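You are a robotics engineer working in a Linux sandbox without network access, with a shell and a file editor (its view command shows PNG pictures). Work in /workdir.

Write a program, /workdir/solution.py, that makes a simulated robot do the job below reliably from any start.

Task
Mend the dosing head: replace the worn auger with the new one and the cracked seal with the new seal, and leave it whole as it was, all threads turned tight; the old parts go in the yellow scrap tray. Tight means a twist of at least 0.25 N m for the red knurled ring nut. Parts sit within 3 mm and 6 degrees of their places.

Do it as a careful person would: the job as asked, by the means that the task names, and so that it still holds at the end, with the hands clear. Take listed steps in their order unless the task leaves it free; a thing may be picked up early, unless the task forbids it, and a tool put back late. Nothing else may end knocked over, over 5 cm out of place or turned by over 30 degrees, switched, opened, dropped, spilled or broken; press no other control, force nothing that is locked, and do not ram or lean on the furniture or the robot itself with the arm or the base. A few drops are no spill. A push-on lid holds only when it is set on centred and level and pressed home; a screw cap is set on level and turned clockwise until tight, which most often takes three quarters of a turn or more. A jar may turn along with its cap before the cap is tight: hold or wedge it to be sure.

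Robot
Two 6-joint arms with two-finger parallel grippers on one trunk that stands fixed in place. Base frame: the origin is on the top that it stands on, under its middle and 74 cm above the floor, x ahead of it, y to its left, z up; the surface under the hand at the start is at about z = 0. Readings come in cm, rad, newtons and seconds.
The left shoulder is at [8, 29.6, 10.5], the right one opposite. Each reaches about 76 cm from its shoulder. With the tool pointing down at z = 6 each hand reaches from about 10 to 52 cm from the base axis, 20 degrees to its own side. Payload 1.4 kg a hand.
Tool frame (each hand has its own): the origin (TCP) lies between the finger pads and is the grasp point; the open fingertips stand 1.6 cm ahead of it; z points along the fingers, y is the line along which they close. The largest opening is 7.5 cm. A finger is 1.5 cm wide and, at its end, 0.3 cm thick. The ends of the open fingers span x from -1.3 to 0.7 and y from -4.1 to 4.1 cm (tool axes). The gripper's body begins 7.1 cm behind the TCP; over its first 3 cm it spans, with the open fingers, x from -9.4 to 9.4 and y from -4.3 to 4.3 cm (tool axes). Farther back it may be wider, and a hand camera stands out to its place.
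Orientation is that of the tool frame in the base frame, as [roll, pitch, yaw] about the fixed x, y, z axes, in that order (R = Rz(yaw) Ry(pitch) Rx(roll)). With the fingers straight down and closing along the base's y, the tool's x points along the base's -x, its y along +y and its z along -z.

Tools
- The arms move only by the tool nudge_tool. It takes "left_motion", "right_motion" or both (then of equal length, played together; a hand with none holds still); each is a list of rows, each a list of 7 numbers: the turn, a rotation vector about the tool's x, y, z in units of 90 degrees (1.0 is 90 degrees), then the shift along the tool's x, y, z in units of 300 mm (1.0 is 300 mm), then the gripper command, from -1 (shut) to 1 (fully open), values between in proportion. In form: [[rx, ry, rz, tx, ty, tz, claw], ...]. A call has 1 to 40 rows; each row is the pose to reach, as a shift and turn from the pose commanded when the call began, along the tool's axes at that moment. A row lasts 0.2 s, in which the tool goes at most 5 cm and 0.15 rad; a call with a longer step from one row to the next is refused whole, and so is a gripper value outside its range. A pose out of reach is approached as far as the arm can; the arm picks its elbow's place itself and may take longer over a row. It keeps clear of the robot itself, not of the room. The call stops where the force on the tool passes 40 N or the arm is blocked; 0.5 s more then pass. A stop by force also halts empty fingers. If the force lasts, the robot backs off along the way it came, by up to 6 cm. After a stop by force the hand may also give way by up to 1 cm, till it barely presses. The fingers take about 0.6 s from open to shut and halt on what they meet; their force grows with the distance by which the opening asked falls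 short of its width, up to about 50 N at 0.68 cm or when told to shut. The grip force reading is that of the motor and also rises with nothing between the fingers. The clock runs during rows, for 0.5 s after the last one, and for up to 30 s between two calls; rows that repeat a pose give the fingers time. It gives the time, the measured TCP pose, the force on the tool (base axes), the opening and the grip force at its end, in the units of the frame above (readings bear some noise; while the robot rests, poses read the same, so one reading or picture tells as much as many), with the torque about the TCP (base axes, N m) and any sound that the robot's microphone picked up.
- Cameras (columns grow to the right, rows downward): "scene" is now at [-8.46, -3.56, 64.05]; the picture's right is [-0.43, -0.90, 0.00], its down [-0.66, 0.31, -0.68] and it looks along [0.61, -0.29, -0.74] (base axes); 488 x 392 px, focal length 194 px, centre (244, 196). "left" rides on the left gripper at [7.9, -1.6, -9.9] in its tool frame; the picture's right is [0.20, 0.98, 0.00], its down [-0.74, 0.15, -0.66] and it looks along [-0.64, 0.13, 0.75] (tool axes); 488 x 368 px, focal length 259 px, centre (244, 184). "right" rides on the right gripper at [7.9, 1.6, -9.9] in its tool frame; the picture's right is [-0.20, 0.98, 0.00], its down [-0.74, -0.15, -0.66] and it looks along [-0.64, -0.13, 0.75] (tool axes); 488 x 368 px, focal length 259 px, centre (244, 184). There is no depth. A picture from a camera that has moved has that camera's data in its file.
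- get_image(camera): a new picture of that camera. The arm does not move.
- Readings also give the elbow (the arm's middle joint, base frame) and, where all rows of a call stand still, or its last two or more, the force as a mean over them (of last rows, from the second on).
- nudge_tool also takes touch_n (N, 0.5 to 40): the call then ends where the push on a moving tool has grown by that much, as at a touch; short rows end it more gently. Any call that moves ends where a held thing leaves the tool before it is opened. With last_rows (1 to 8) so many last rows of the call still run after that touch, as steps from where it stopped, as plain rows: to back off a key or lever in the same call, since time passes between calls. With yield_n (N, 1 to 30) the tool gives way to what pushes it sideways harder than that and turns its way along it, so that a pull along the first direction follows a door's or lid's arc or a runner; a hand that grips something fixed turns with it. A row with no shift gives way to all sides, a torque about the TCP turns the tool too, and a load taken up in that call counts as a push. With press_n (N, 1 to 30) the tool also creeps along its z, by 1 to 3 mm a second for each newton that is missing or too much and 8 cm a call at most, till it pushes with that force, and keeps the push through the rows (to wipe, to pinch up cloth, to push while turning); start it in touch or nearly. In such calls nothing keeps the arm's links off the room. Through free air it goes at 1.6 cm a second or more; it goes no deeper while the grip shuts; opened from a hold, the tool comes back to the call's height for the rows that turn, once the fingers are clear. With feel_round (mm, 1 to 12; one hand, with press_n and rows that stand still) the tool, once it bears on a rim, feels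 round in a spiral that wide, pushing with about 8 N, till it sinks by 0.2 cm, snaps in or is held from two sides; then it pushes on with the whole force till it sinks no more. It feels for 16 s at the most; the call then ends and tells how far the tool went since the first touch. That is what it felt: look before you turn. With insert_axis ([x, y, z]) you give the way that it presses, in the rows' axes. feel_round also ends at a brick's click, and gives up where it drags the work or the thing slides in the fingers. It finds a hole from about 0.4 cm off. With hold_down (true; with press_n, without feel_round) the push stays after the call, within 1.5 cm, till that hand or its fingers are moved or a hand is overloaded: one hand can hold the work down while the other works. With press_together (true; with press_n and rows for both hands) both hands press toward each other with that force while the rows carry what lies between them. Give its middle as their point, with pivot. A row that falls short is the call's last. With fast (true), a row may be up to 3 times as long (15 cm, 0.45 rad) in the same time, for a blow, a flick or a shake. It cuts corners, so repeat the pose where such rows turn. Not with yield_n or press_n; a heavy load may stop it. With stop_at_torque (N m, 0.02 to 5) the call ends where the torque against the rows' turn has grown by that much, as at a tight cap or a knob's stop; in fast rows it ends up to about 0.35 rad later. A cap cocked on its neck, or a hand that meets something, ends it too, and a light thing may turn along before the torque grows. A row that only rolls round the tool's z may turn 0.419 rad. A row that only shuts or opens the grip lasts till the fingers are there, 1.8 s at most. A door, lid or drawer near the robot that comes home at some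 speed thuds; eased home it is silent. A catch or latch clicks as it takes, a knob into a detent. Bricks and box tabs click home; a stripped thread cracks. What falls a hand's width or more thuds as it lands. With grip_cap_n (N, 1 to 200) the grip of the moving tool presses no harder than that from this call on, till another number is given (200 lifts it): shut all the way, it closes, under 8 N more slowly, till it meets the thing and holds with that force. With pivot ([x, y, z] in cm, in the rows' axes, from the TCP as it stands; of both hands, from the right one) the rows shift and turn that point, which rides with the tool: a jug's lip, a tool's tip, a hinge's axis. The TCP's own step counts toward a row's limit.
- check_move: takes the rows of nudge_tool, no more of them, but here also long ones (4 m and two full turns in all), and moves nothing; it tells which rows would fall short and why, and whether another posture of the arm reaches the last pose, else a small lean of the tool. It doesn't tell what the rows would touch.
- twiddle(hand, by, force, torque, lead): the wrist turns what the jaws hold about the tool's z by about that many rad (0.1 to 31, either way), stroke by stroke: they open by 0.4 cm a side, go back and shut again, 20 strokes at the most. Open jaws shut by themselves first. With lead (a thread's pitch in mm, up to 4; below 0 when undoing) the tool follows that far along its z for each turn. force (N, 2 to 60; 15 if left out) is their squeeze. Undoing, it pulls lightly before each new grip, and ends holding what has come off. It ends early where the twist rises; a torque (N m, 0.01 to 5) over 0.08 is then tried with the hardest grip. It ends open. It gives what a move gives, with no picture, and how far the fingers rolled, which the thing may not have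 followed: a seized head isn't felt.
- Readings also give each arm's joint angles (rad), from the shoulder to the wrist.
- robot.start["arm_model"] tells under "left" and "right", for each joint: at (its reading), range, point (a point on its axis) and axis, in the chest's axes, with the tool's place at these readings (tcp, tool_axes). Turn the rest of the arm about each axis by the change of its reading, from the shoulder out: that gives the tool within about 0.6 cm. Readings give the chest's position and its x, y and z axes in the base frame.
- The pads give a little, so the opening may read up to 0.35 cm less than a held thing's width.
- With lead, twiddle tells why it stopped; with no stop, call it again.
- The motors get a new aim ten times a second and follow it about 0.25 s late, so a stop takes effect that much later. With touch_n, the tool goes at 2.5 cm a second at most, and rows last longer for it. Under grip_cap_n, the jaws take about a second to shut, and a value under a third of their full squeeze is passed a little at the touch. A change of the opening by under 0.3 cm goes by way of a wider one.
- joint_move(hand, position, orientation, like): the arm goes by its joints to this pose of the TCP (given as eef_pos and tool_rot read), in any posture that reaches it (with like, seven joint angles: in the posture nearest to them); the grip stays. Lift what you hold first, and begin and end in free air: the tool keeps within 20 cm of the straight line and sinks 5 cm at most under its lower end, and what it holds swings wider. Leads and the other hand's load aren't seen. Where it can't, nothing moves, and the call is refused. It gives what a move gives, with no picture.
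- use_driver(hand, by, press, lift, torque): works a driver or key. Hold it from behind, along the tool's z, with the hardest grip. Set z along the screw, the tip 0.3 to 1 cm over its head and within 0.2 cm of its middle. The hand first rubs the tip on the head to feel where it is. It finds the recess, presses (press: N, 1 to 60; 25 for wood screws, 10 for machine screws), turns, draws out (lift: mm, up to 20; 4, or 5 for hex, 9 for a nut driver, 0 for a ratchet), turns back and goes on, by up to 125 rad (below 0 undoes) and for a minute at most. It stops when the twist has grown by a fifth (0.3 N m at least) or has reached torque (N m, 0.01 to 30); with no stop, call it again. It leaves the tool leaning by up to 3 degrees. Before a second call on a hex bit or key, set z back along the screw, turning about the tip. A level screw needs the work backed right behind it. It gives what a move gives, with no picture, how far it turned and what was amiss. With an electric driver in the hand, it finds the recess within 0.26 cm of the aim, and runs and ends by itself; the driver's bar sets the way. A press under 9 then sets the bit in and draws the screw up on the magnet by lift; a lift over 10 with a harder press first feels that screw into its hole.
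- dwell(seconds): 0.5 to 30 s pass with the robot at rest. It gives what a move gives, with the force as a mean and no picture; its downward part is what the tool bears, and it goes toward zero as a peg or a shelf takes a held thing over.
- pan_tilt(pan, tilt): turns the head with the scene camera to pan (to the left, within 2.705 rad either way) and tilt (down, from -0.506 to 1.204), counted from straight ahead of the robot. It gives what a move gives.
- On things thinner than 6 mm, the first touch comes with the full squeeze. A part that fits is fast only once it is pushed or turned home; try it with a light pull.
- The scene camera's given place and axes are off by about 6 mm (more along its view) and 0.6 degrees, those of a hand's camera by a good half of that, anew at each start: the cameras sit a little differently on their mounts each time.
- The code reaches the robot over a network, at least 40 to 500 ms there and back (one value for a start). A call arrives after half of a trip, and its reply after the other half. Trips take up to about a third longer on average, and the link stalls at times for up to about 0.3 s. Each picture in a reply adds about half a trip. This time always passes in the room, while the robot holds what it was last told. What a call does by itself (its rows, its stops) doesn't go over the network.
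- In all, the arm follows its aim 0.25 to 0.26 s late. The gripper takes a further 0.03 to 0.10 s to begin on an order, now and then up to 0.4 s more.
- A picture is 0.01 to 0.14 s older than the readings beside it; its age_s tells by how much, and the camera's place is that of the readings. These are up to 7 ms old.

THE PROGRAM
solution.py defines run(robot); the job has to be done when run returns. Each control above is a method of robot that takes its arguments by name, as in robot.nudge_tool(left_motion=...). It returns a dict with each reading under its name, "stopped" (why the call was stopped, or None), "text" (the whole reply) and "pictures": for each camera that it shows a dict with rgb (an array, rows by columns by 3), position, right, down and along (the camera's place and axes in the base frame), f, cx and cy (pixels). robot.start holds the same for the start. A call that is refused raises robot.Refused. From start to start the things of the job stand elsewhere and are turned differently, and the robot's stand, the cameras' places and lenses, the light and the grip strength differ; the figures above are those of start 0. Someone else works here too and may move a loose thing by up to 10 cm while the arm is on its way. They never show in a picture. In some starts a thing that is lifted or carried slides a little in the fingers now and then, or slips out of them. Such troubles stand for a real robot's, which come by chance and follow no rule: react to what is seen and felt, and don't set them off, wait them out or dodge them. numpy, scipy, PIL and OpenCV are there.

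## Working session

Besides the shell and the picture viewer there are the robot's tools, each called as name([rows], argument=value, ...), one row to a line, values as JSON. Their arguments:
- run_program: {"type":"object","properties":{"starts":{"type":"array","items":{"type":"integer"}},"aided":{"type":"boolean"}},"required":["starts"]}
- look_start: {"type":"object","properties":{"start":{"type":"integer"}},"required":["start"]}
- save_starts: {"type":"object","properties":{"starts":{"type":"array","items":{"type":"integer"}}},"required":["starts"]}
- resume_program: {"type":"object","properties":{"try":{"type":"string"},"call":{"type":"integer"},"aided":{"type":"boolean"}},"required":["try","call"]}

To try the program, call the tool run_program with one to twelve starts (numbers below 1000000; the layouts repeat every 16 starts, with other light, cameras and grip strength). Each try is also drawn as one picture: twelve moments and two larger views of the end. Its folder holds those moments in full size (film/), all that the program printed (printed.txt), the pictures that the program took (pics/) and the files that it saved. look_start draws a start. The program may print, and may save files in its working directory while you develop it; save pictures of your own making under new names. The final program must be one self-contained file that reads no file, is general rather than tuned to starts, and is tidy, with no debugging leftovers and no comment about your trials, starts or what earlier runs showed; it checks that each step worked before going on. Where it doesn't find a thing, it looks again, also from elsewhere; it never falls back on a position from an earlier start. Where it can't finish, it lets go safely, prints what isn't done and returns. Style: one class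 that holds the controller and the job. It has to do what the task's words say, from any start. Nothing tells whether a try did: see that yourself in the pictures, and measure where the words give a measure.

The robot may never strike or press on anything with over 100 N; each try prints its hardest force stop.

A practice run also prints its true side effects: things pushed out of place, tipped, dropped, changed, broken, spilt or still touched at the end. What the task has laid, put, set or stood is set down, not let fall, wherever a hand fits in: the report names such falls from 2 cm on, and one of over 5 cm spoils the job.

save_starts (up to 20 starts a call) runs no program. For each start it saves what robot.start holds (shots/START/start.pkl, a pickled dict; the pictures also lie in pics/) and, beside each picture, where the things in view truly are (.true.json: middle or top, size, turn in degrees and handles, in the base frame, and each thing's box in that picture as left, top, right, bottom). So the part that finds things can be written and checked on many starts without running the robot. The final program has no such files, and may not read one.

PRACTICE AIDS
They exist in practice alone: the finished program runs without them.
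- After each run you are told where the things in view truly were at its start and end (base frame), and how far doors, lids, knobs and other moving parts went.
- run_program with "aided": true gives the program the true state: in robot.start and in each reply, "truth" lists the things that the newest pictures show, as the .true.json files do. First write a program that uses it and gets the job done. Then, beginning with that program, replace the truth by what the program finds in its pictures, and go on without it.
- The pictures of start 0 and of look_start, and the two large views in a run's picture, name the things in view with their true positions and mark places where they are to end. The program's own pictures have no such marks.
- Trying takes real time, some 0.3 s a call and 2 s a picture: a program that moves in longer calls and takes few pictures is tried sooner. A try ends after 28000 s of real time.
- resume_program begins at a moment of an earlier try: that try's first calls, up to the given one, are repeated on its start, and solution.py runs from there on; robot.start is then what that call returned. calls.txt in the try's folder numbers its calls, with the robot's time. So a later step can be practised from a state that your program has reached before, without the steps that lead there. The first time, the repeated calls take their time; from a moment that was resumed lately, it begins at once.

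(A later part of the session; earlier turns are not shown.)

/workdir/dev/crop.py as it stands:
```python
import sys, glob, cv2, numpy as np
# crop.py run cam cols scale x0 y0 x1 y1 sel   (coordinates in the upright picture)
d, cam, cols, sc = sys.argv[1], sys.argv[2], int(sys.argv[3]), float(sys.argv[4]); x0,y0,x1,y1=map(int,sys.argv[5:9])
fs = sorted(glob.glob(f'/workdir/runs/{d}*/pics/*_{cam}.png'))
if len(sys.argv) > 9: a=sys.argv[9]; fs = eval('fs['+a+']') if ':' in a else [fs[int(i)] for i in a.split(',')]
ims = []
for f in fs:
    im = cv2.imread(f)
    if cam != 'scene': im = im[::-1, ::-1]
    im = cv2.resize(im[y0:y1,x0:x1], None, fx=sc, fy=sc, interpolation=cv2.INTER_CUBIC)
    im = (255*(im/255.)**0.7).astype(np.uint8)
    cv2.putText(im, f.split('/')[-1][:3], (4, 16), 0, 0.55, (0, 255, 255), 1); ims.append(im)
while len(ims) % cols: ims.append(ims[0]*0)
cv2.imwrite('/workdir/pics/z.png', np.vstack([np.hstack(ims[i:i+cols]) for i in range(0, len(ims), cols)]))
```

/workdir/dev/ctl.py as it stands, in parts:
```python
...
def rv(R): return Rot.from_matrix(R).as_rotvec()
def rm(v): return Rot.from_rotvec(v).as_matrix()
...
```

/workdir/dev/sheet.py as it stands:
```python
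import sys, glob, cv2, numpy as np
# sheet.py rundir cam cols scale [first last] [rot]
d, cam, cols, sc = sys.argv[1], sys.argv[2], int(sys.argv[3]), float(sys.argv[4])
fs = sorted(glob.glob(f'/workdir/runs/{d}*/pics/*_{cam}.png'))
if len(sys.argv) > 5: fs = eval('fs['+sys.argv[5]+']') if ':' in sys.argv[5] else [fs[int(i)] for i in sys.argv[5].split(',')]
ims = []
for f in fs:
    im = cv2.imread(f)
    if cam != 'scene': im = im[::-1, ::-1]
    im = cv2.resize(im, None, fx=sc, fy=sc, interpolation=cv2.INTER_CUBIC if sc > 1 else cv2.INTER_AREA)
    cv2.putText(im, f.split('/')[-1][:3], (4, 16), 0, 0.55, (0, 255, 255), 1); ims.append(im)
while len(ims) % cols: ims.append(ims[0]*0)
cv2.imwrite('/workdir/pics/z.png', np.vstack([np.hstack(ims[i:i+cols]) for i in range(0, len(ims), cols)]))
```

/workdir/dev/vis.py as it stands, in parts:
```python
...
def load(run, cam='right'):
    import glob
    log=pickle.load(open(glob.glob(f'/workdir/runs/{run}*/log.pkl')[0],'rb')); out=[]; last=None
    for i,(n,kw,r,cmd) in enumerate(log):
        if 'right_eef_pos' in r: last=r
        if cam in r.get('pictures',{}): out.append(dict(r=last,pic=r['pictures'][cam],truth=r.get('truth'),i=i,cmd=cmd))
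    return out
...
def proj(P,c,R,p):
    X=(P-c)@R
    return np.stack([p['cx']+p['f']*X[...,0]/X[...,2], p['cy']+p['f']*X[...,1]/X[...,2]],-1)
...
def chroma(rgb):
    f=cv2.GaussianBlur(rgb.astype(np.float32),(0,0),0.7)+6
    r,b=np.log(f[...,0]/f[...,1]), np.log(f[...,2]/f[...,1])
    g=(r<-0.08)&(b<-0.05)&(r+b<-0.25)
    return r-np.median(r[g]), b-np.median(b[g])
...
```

View /workdir/pics/z.png

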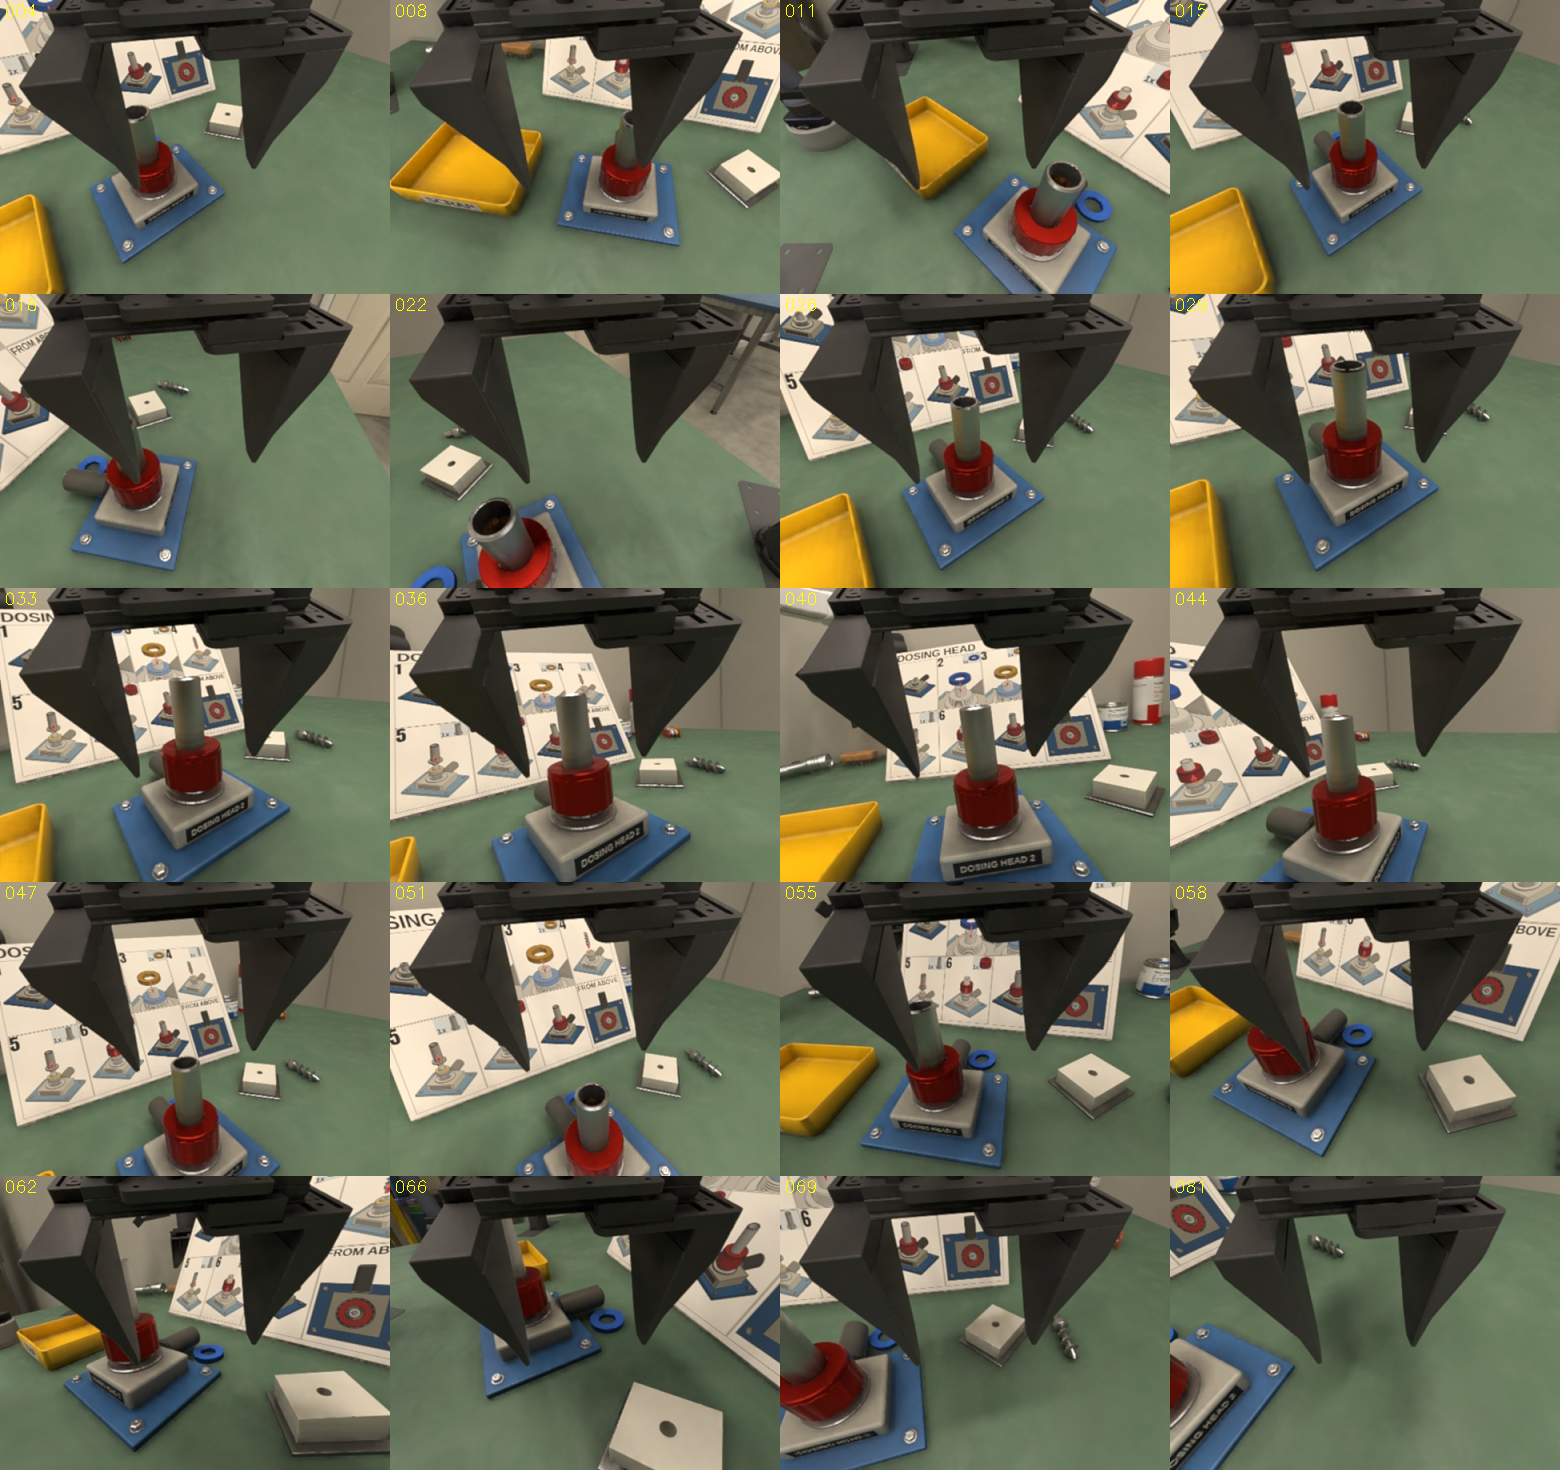

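```bash
cd /workdir; cat > dev/lay.py <<'E'
import json,glob,cv2,numpy as np
S=7; ims=[]
for st in range(16):
    T={}
    for f in glob.glob(f'/workdir/shots/{st}/pics/*.true.json'):
        for t in json.load(open(f))['things']:
            if 'centre' in t: T[t['name']]=t
    im=np.full((70*S,55*S,3),255,np.uint8)
    P=lambda p:(int((5-p[1])*S),int((72-p[0])*S))
    def rect(c,a,b,yaw,col,th=1):
        y=np.radians(yaw); u=np.array([np.cos(y),np.sin(y)]); v=np.array([-u[1],u[0]]); c=np.array(c[:2])
        cv2.polylines(im,[np.array([P(c+i*a/2*u+j*b/2*v) for i,j in((1,1),(1,-1),(-1,-1),(-1,1))])],True,col,th)
    H=np.array(T['red knurled ring nut']['centre'][:2]) if 'red knurled ring nut' in T else np.array([33.6,-20.2])
    rect(H,15,12,-45,(255,0,0)); rect(H,8.8,7.4,-45,(90,90,90)); rect(H+7*np.array([.707,.707]),3,6.5,-45,(90,90,90))
    for n,t in T.items():
        if n=='new seal': cv2.circle(im,P(t['centre']),int(2.03*S),(255,0,0),2)
        elif n=='new auger': rect(t['centre'],7.6,1.9,t['yaw'],(0,0,255),2); print(st,t['centre'],t['yaw'],t['tilt'])
        elif 'nut' not in n and 'tube' not in n: rect(t['centre'],t['size'][0],t['size'][1],t['yaw'],(0,120,0))
    for r in (8,25,45): cv2.circle(im,P((6,-30)),r*S,(200,200,200),1)
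    cv2.putText(im,str(st),(5,20),0,0.7,(0,0,0),2); cv2.rectangle(im,(0,0),(55*S-1,70*S-1),(0,0,0)); ims.append(im)
cv2.imwrite('/workdir/pics/z.png',np.vstack([np.hstack(ims[i:i+4]) for i in range(0,16,4)]))
E
python3 dev/lay.py
```

```text
0 [60.9, -37.2, 0.9] 84.0 90
1 [39.4, -30.9, 1.0] -164.0 90
2 [30.3, -31.7, 1.0] -52.0 90
3 [48.2, -16.1, 1.0] -97.0 90
4 [59.4, -31.7, 1.0] -68.0 90
5 [53.9, -36.9, 1.0] 121.0 90
6 [42.4, -41.2, 1.0] 128.0 90
7 [39.9, -42.6, 1.0] 118.0 90
8 [57.5, -32.3, 1.0] -91.0 90
9 [47.1, -17.4, 1.0] 147.0 90
10 [53.5, -38.2, 1.0] -53.0 90
11 [54.6, -37.5, 1.0] -75.0 90
12 [31.5, -26.0, 1.8] -145.0 90
13 [44.8, -37.2, 1.0] 135.0 90
14 [57.6, -32.9, 1.0] 92.0 90
15 [40.2, -33.7, 1.0] -174.0 90
```

View /workdir/pics/z.png

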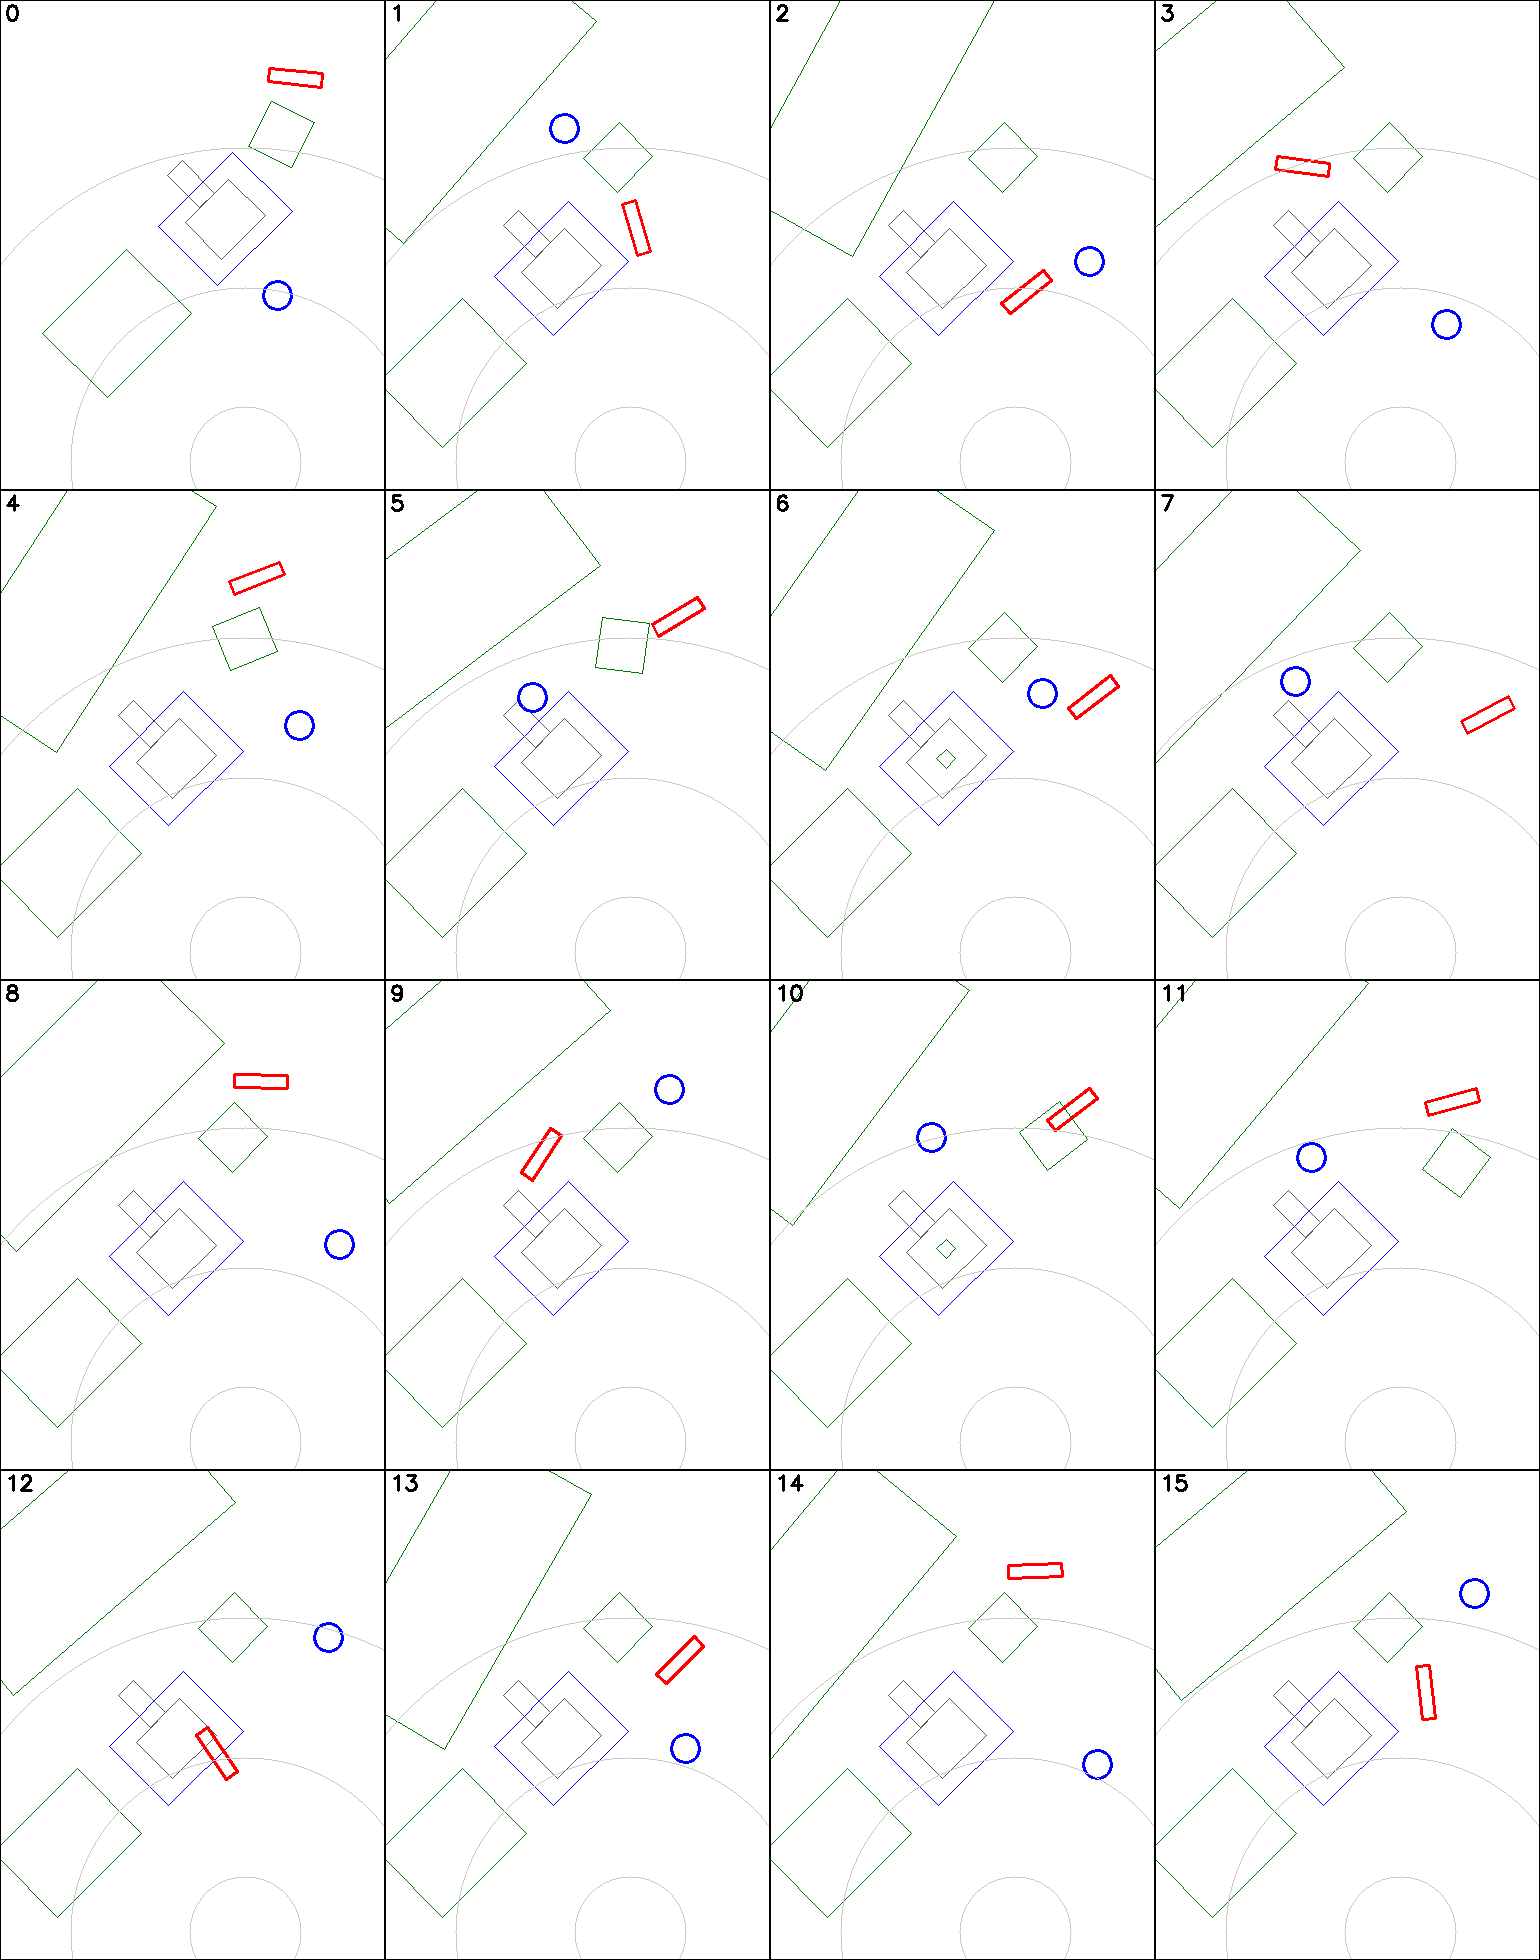

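```bash
cd /workdir; python3 dev/crop.py 010_start5 right 2 3 110 120 370 270 -4,-3,-2,-1; cp pics/z.png pics/z1.png; cat runs/010_start5/pics/081_right.json; python3 dev/sheet.py 007 right 3 1 0:9
```

```text
{"position": [23.42, -32.98, 17.9], "right": [0.3637, 0.9315, 0.0042], "down": [0.708, -0.2793, 0.6486], "along": [0.6053, -0.2329, -0.7611], "f": 258.7, "cx": 244.0, "cy": 184.0, "age_s": 0.039}
```

View /workdir/pics/z1.png

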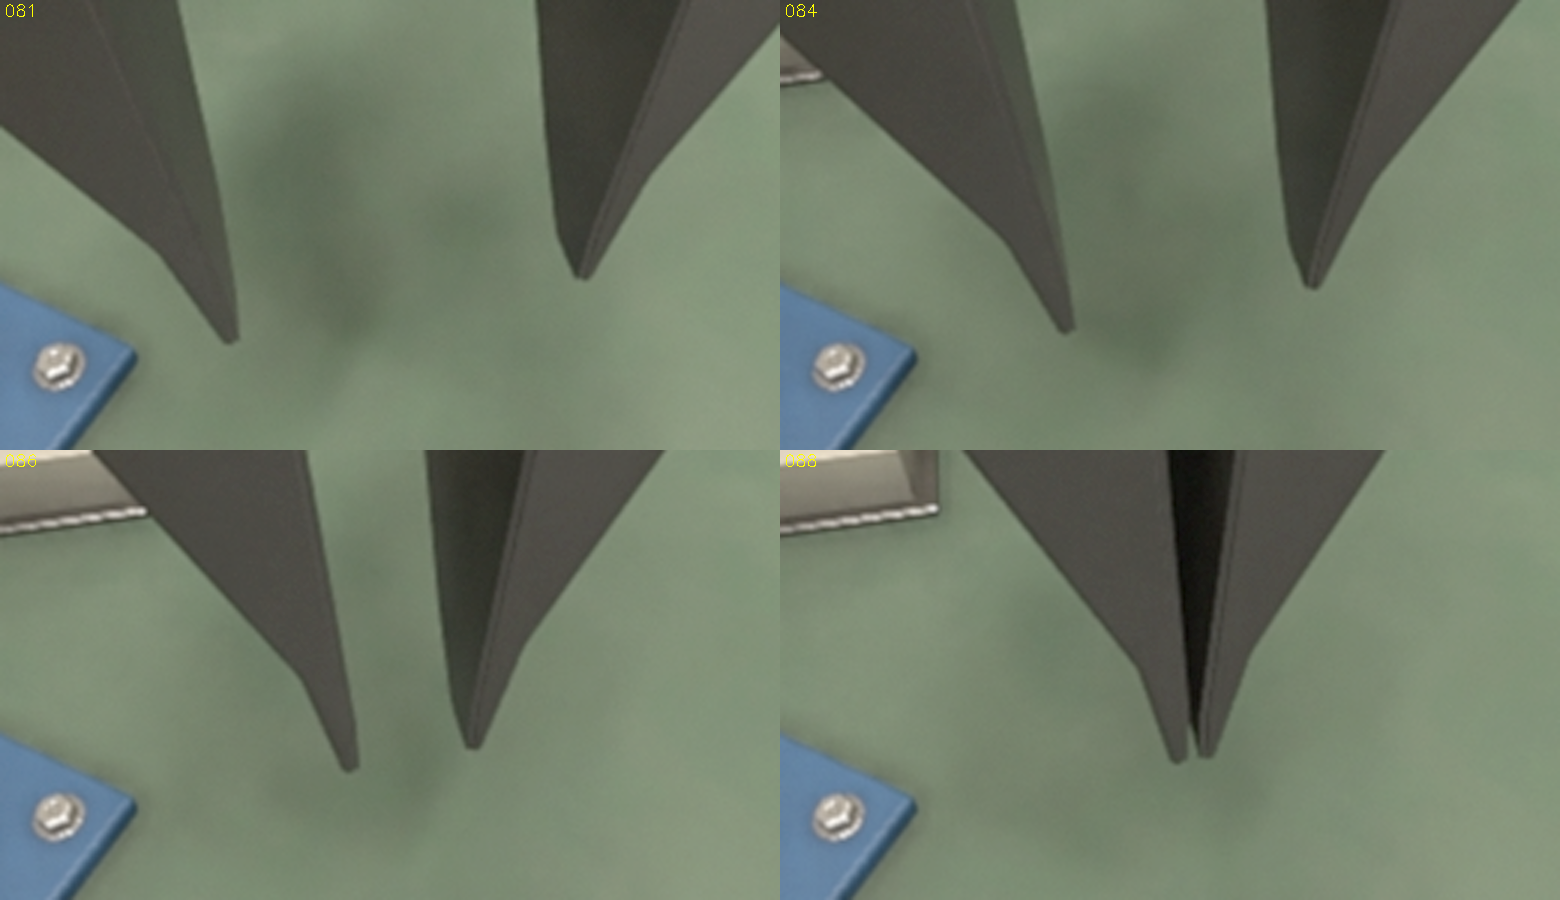

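View /workdir/pics/z.png

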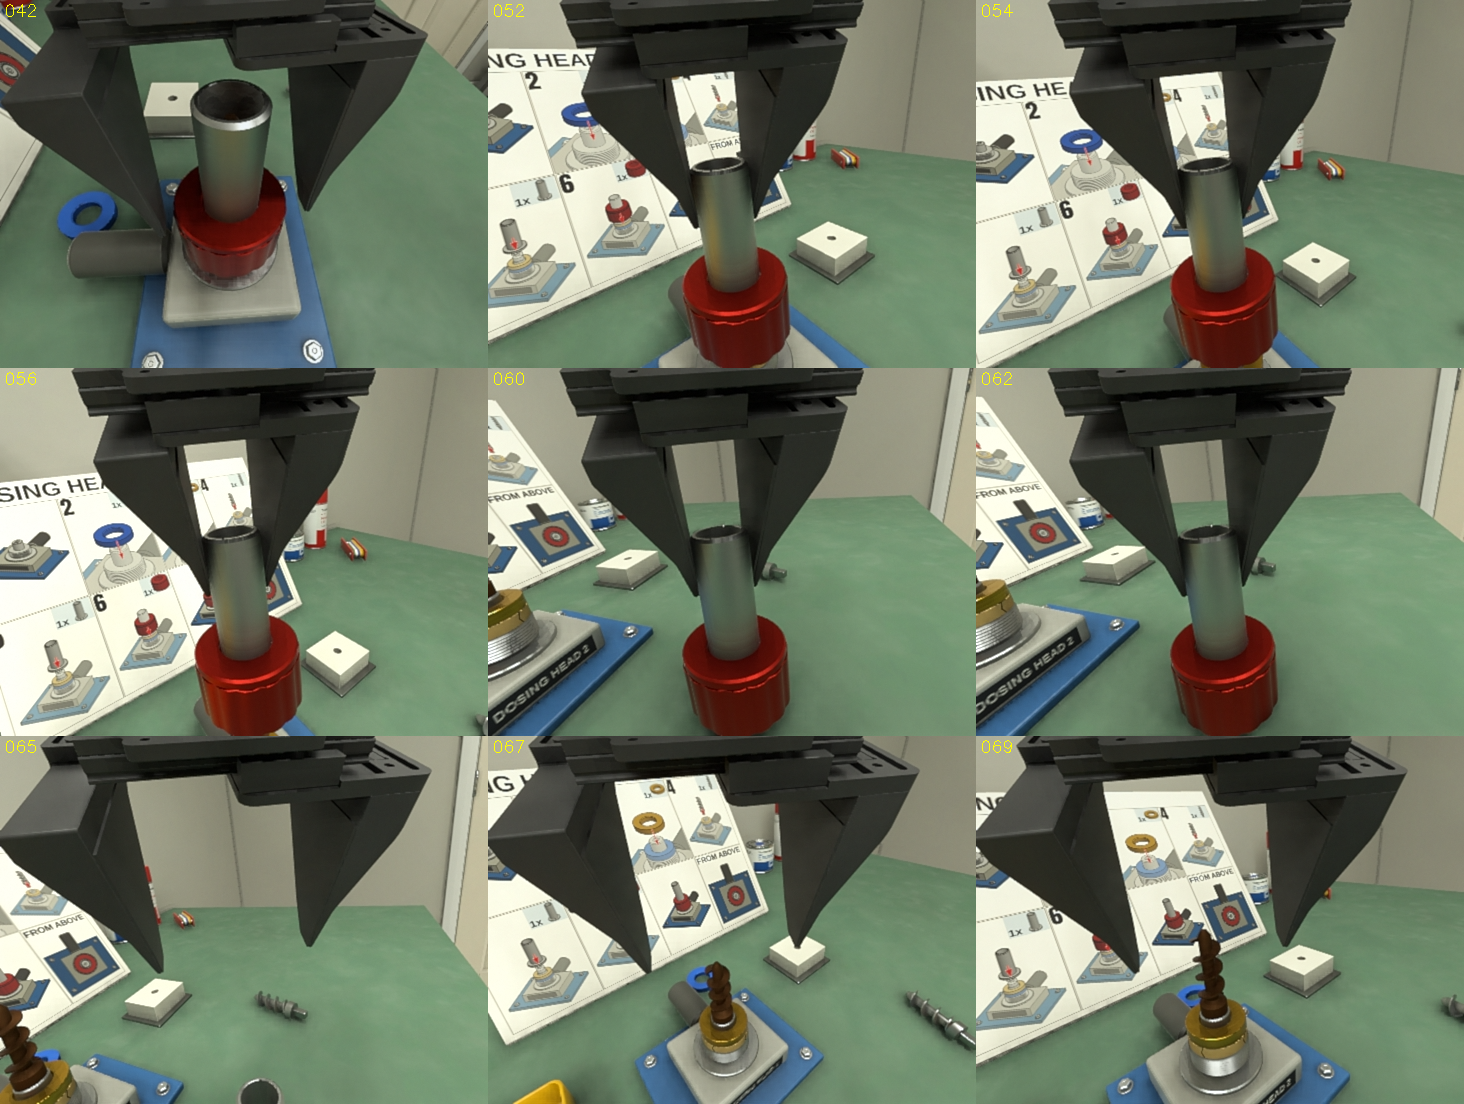

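```bash
cd /workdir; mkdir -p src; cat > src/a_base.py <<'E'
"""Mend the dosing head with the right arm.

Lengths are in cm and angles in rad. A pose is a 4 x 4 matrix. A part's own z runs along its
axis, from its foot upward; the head's own frame lies on the table, under its spigot.
"""
import itertools
from types import SimpleNamespace

import cv2
import numpy as np
from scipy.optimize import least_squares
from scipy.spatial.transform import Rotation

X, Y, Z = np.eye(3)
DEG = np.pi / 180

# The arm
JOINTS = [0, 1, 3, 4, 5, 6]                             # those of the seven readings that move
PLAY = np.array([8, 13, 16, 16, 14, 12]) * 1e-3         # lag of each joint from its friction
STIFFNESS = np.array([80, 80, 80, 10, 10, 10.0])        # N m / rad
FULL_GAP = 7.5
TIP = 1.6                                               # the fingertips, ahead of the TCP


# ---------------------------------------------------------------- geometry

def frame(place=(0, 0, 0), turn=(0, 0, 0)):
    pose = np.eye(4)
    pose[:3, :3] = cv2.Rodrigues(np.array(turn, float))[0]
    pose[:3, 3] = place
    return pose


def inverse(pose):
    return np.linalg.inv(pose)


def put(pose, points):
    return np.asarray(points) @ pose[:3, :3].T + pose[:3, 3]


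def moved(pose, shift=(0, 0, 0), turn=(0, 0, 0)):
    """The pose shifted, and turned about its own origin, both in base axes."""
    return frame(pose[:3, 3] + shift, turn) @ frame(-pose[:3, 3]) @ pose


def between(start, end):
    """The shift and turn that moved() needs to get from start to end."""
    turn = Rotation.from_matrix(end[:3, :3] @ start[:3, :3].T).as_rotvec()
    return np.r_[end[:3, 3] - start[:3, 3], turn]


def hand(place, heading, lean=0.0):
    """A tool pose, fingers down and leaning toward the heading, the camera on the other side."""
    return frame(place, heading * Z) @ frame(turn=(np.pi - lean) * Y)


def norm(vector, axis=-1):
    return np.linalg.norm(vector, axis=axis)


def bearing(vector):
    return np.arctan2(vector[1], vector[0])


def toward(angle):
    return np.array([np.cos(angle), np.sin(angle), 0.0])


def wrapped(angle, period=2 * np.pi):
    return (angle + period / 2) % period - period / 2


def box(half_x, half_y, foot, top):
    return np.array(list(itertools.product((-half_x, half_x), (-half_y, half_y), (foot, top))))


def lathe(*profile, sides=48):
    """The corners of a turned body, from (radius, height) pairs."""
    round_ = toward_all(np.arange(sides) * 2 * np.pi / sides)
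    return np.vstack([radius * round_ + height * Z for radius, height in profile])


def toward_all(angles):
    return np.c_[np.cos(angles), np.sin(angles), 0 * angles]

E
cat > dev/tips.py <<'E'
from vis import *
def tip(rgb, guess):
    u,v=int(guess[0]),int(guess[1]); w=26
    g=rgb[v-w:v+w,u-w:u+w,1].astype(np.float32); up=cv2.resize(g,None,fx=6,fy=6,interpolation=cv2.INTER_CUBIC)
    lo,hi=np.percentile(g,4),np.percentile(g,60)
    m=(up<(lo+hi)/2).astype(np.uint8); n,l=cv2.connectedComponents(m)
    k=np.bincount(l[-1],minlength=2)[1:].argmax()+1
    ys,xs=np.nonzero(l==k); y0=ys.min(); sel=ys<y0+12
    return np.array([u-w+(xs[sel].mean()+.5)/6,v-w+y0/6])
if __name__=='__main__':
  res=pickle.load(open('v2.pkl','rb'))
  for st in (0,2,5,10,13,15):
    V=load(f'010_start{st}'); A=Arm(pickle.load(open(f'../shots/{st}/start.pkl','rb')),'right')
    D=[]
    for (r,(c0,R0),d,n,m,I) in res[st]:
        if n<90 or m>0.3: continue
        p,R=pose(r,'right'); q,_=A.ik(p,R,np.array(r['right_joint angles'])[A.idx],lim=False)
        W=np.linalg.inv(np.linalg.cholesky(np.linalg.inv(I)*0.3**2*6+np.diag([0.08**2]*3+[0.003**2]*3)))
        D.append((q,R.T@(c0-p),R.T@R0,c0+d[:3],rm(d[3:])@R0,W))
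    def err(z):
        out=[]
        for q,cm,Rm,c,Rc,W in D:
            p,R=A.fk(q+z[6:]*0.03); out.append(W@np.r_[p+R@(cm+z[:3]*0.4)-c,rv(R@rm(z[3:6]*0.007)@Rm@Rc.T)])
        return np.r_[np.concatenate(out),z]
    z=least_squares(err,np.zeros(12)).x
    cm=np.mean([d[1] for d in D],0)+z[:3]*0.4; Rm=rm(z[3:6]*0.007)@D[0][2]
    obs=[]
    for v in V[-4:-1]:
        g=v['r']['right_finger_gap']
        for s in (-1,1):
            uv=proj(np.array([0.1,s*(g/2+0.15),1.6]),cm,Rm,v['pic']); obs.append((s,g,tip(v['pic']['rgb'],uv),v['pic']))
    f=lambda x: np.concatenate([proj(np.array([x[0],x[1]+s*(g/2+x[3]),x[2]]),cm,Rm,pic)-t for s,g,t,pic in obs])
    s=least_squares(f,[0,0,1.6,0.15])
    print(st,len(D),'mount',z[:3]*0.4,np.degrees(z[3:6]*0.007),'dq',np.degrees(z[6:]*0.03),'tip',s.x,np.abs(s.fun).max().round(2), V[1]['pic']['f'])
E
cd dev; python3 tips.py
```

```text
0 13 mount [-0.2   0.06  0.08] [ 0.14 -0.42  0.07] dq [ 0.13  0.52 -0.63  0.81 -0.01  1.37] tip [ 0.79 -0.02  1.26  0.15] 0.44 258.7
2 16 mount [ 0.27  0.07 -0.19] [-0.22  0.08  0.13] dq [-0.05  0.8  -0.68  1.05  0.76  2.34] tip [-5.12 -1.11 10.77  1.59] 10.27 258.7
5 16 mount [ 0.04 -0.05 -0.16] [ 0.08 -0.11 -0.07] dq [ 0.4   1.4  -1.51  1.73  0.51 -1.44] tip [ 0.73 -0.1   1.6   0.17] 0.46 258.7
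10 16 mount [ 0.52  0.15 -0.35] [-0.16  0.1  -0.18] dq [ 0.08  0.31 -0.39  0.56 -0.49 -3.2 ] tip [0.78 0.04 1.32 0.15] 0.16 258.7
13 15 mount [ 0.36  0.06 -0.69] [ 0.04 -0.08 -0.26] dq [ 0.69  0.73 -0.97  1.23  0.49 -4.77] tip [ 0.83 -0.05  1.51  0.15] 0.42 258.7
15 15 mount [-0.06 -0.09 -0.57] [ 0.11  0.24 -0.03] dq [ 0.46  0.24 -0.29  0.32  0.83 -1.  ] tip [0.73 0.03 1.34 0.16] 0.34 258.7
```

```bash
cd /workdir; cat > dev/col.py <<'E'
from vis import *
import sys
im=cv2.imread(sys.argv[1])[::-1,::-1,::-1].copy(); r,b=chroma(im)
for s in sys.argv[2:]:
    n,u,v=s.split(','); u,v=int(u),int(v); print(n,im[v,u],round(r[v,u],2),round(b[v,u],2))
E
cd dev; python3 col.py ../runs/009_start7/pics/079_right.png brasstop,275,288 brasstop2,228,290 brassside,255,308 brassside2,290,298 brassside3,220,300 tan,262,327 tan2,290,318 tan3,225,318 rust,258,263 rust2,243,200 neck,260,350 block,200,350 motor,195,300 spigot,258,279 holder,350,242 holderside,335,265 holderbase,340,277 finger,100,100 plate,360,335 table,420,320
python3 col.py ../runs/007_start7/pics/042_right.png seal,70,218 sealside,90,235 plate,230,345 nut,240,240 nuttop,190,210 tube,230,170 tube2,205,170 tube3,255,170
cd ..; python3 dev/crop.py 007 right 2 6 370 230 488 320 7,8;  cp pics/z.png pics/z1.png;  python3 dev/crop.py 007 right 2 6 230 230 348 320 6
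```

```text
brasstop [105  82  30] 0.45 -0.67
brasstop2 [132 102  38] 0.47 -0.65
brassside [81 75 17] 0.29 -1.06
brassside2 [72 69 17] 0.26 -0.94
brassside3 [76 74 29] 0.25 -0.6
tan [130 111  62] 0.37 -0.31
tan2 [113  98  55] 0.35 -0.29
tan3 [120 104  58] 0.35 -0.3
rust [42 26  8] 0.63 -0.58
rust2 [43 27 10] 0.62 -0.46
neck [254 255 252] 0.21 0.23
block [130 129 112] 0.23 0.11
motor [82 83 72] 0.21 0.11
spigot [96 94 84] 0.24 0.14
holder [233 233 206] 0.22 0.12
holderside [83 86 72] 0.18 0.08
holderbase [ 87 102  86] 0.06 0.07
finger [39 39 36] 0.21 0.16
plate [156 157 137] 0.22 0.11
table [108 135 106] 0.01 0.01
seal [ 44  85 152] -0.39 0.79
sealside [68 68 59] 0.21 0.1
plate [ 77 101 126] -0.04 0.44
nut [95 14  6] 1.8 -0.28
nuttop [47  3  1] 1.93 -0.04
tube [81 84 65] 0.18 -0.01
tube2 [55 57 47] 0.18 0.05
tube3 [65 70 55] 0.15 0.01
```

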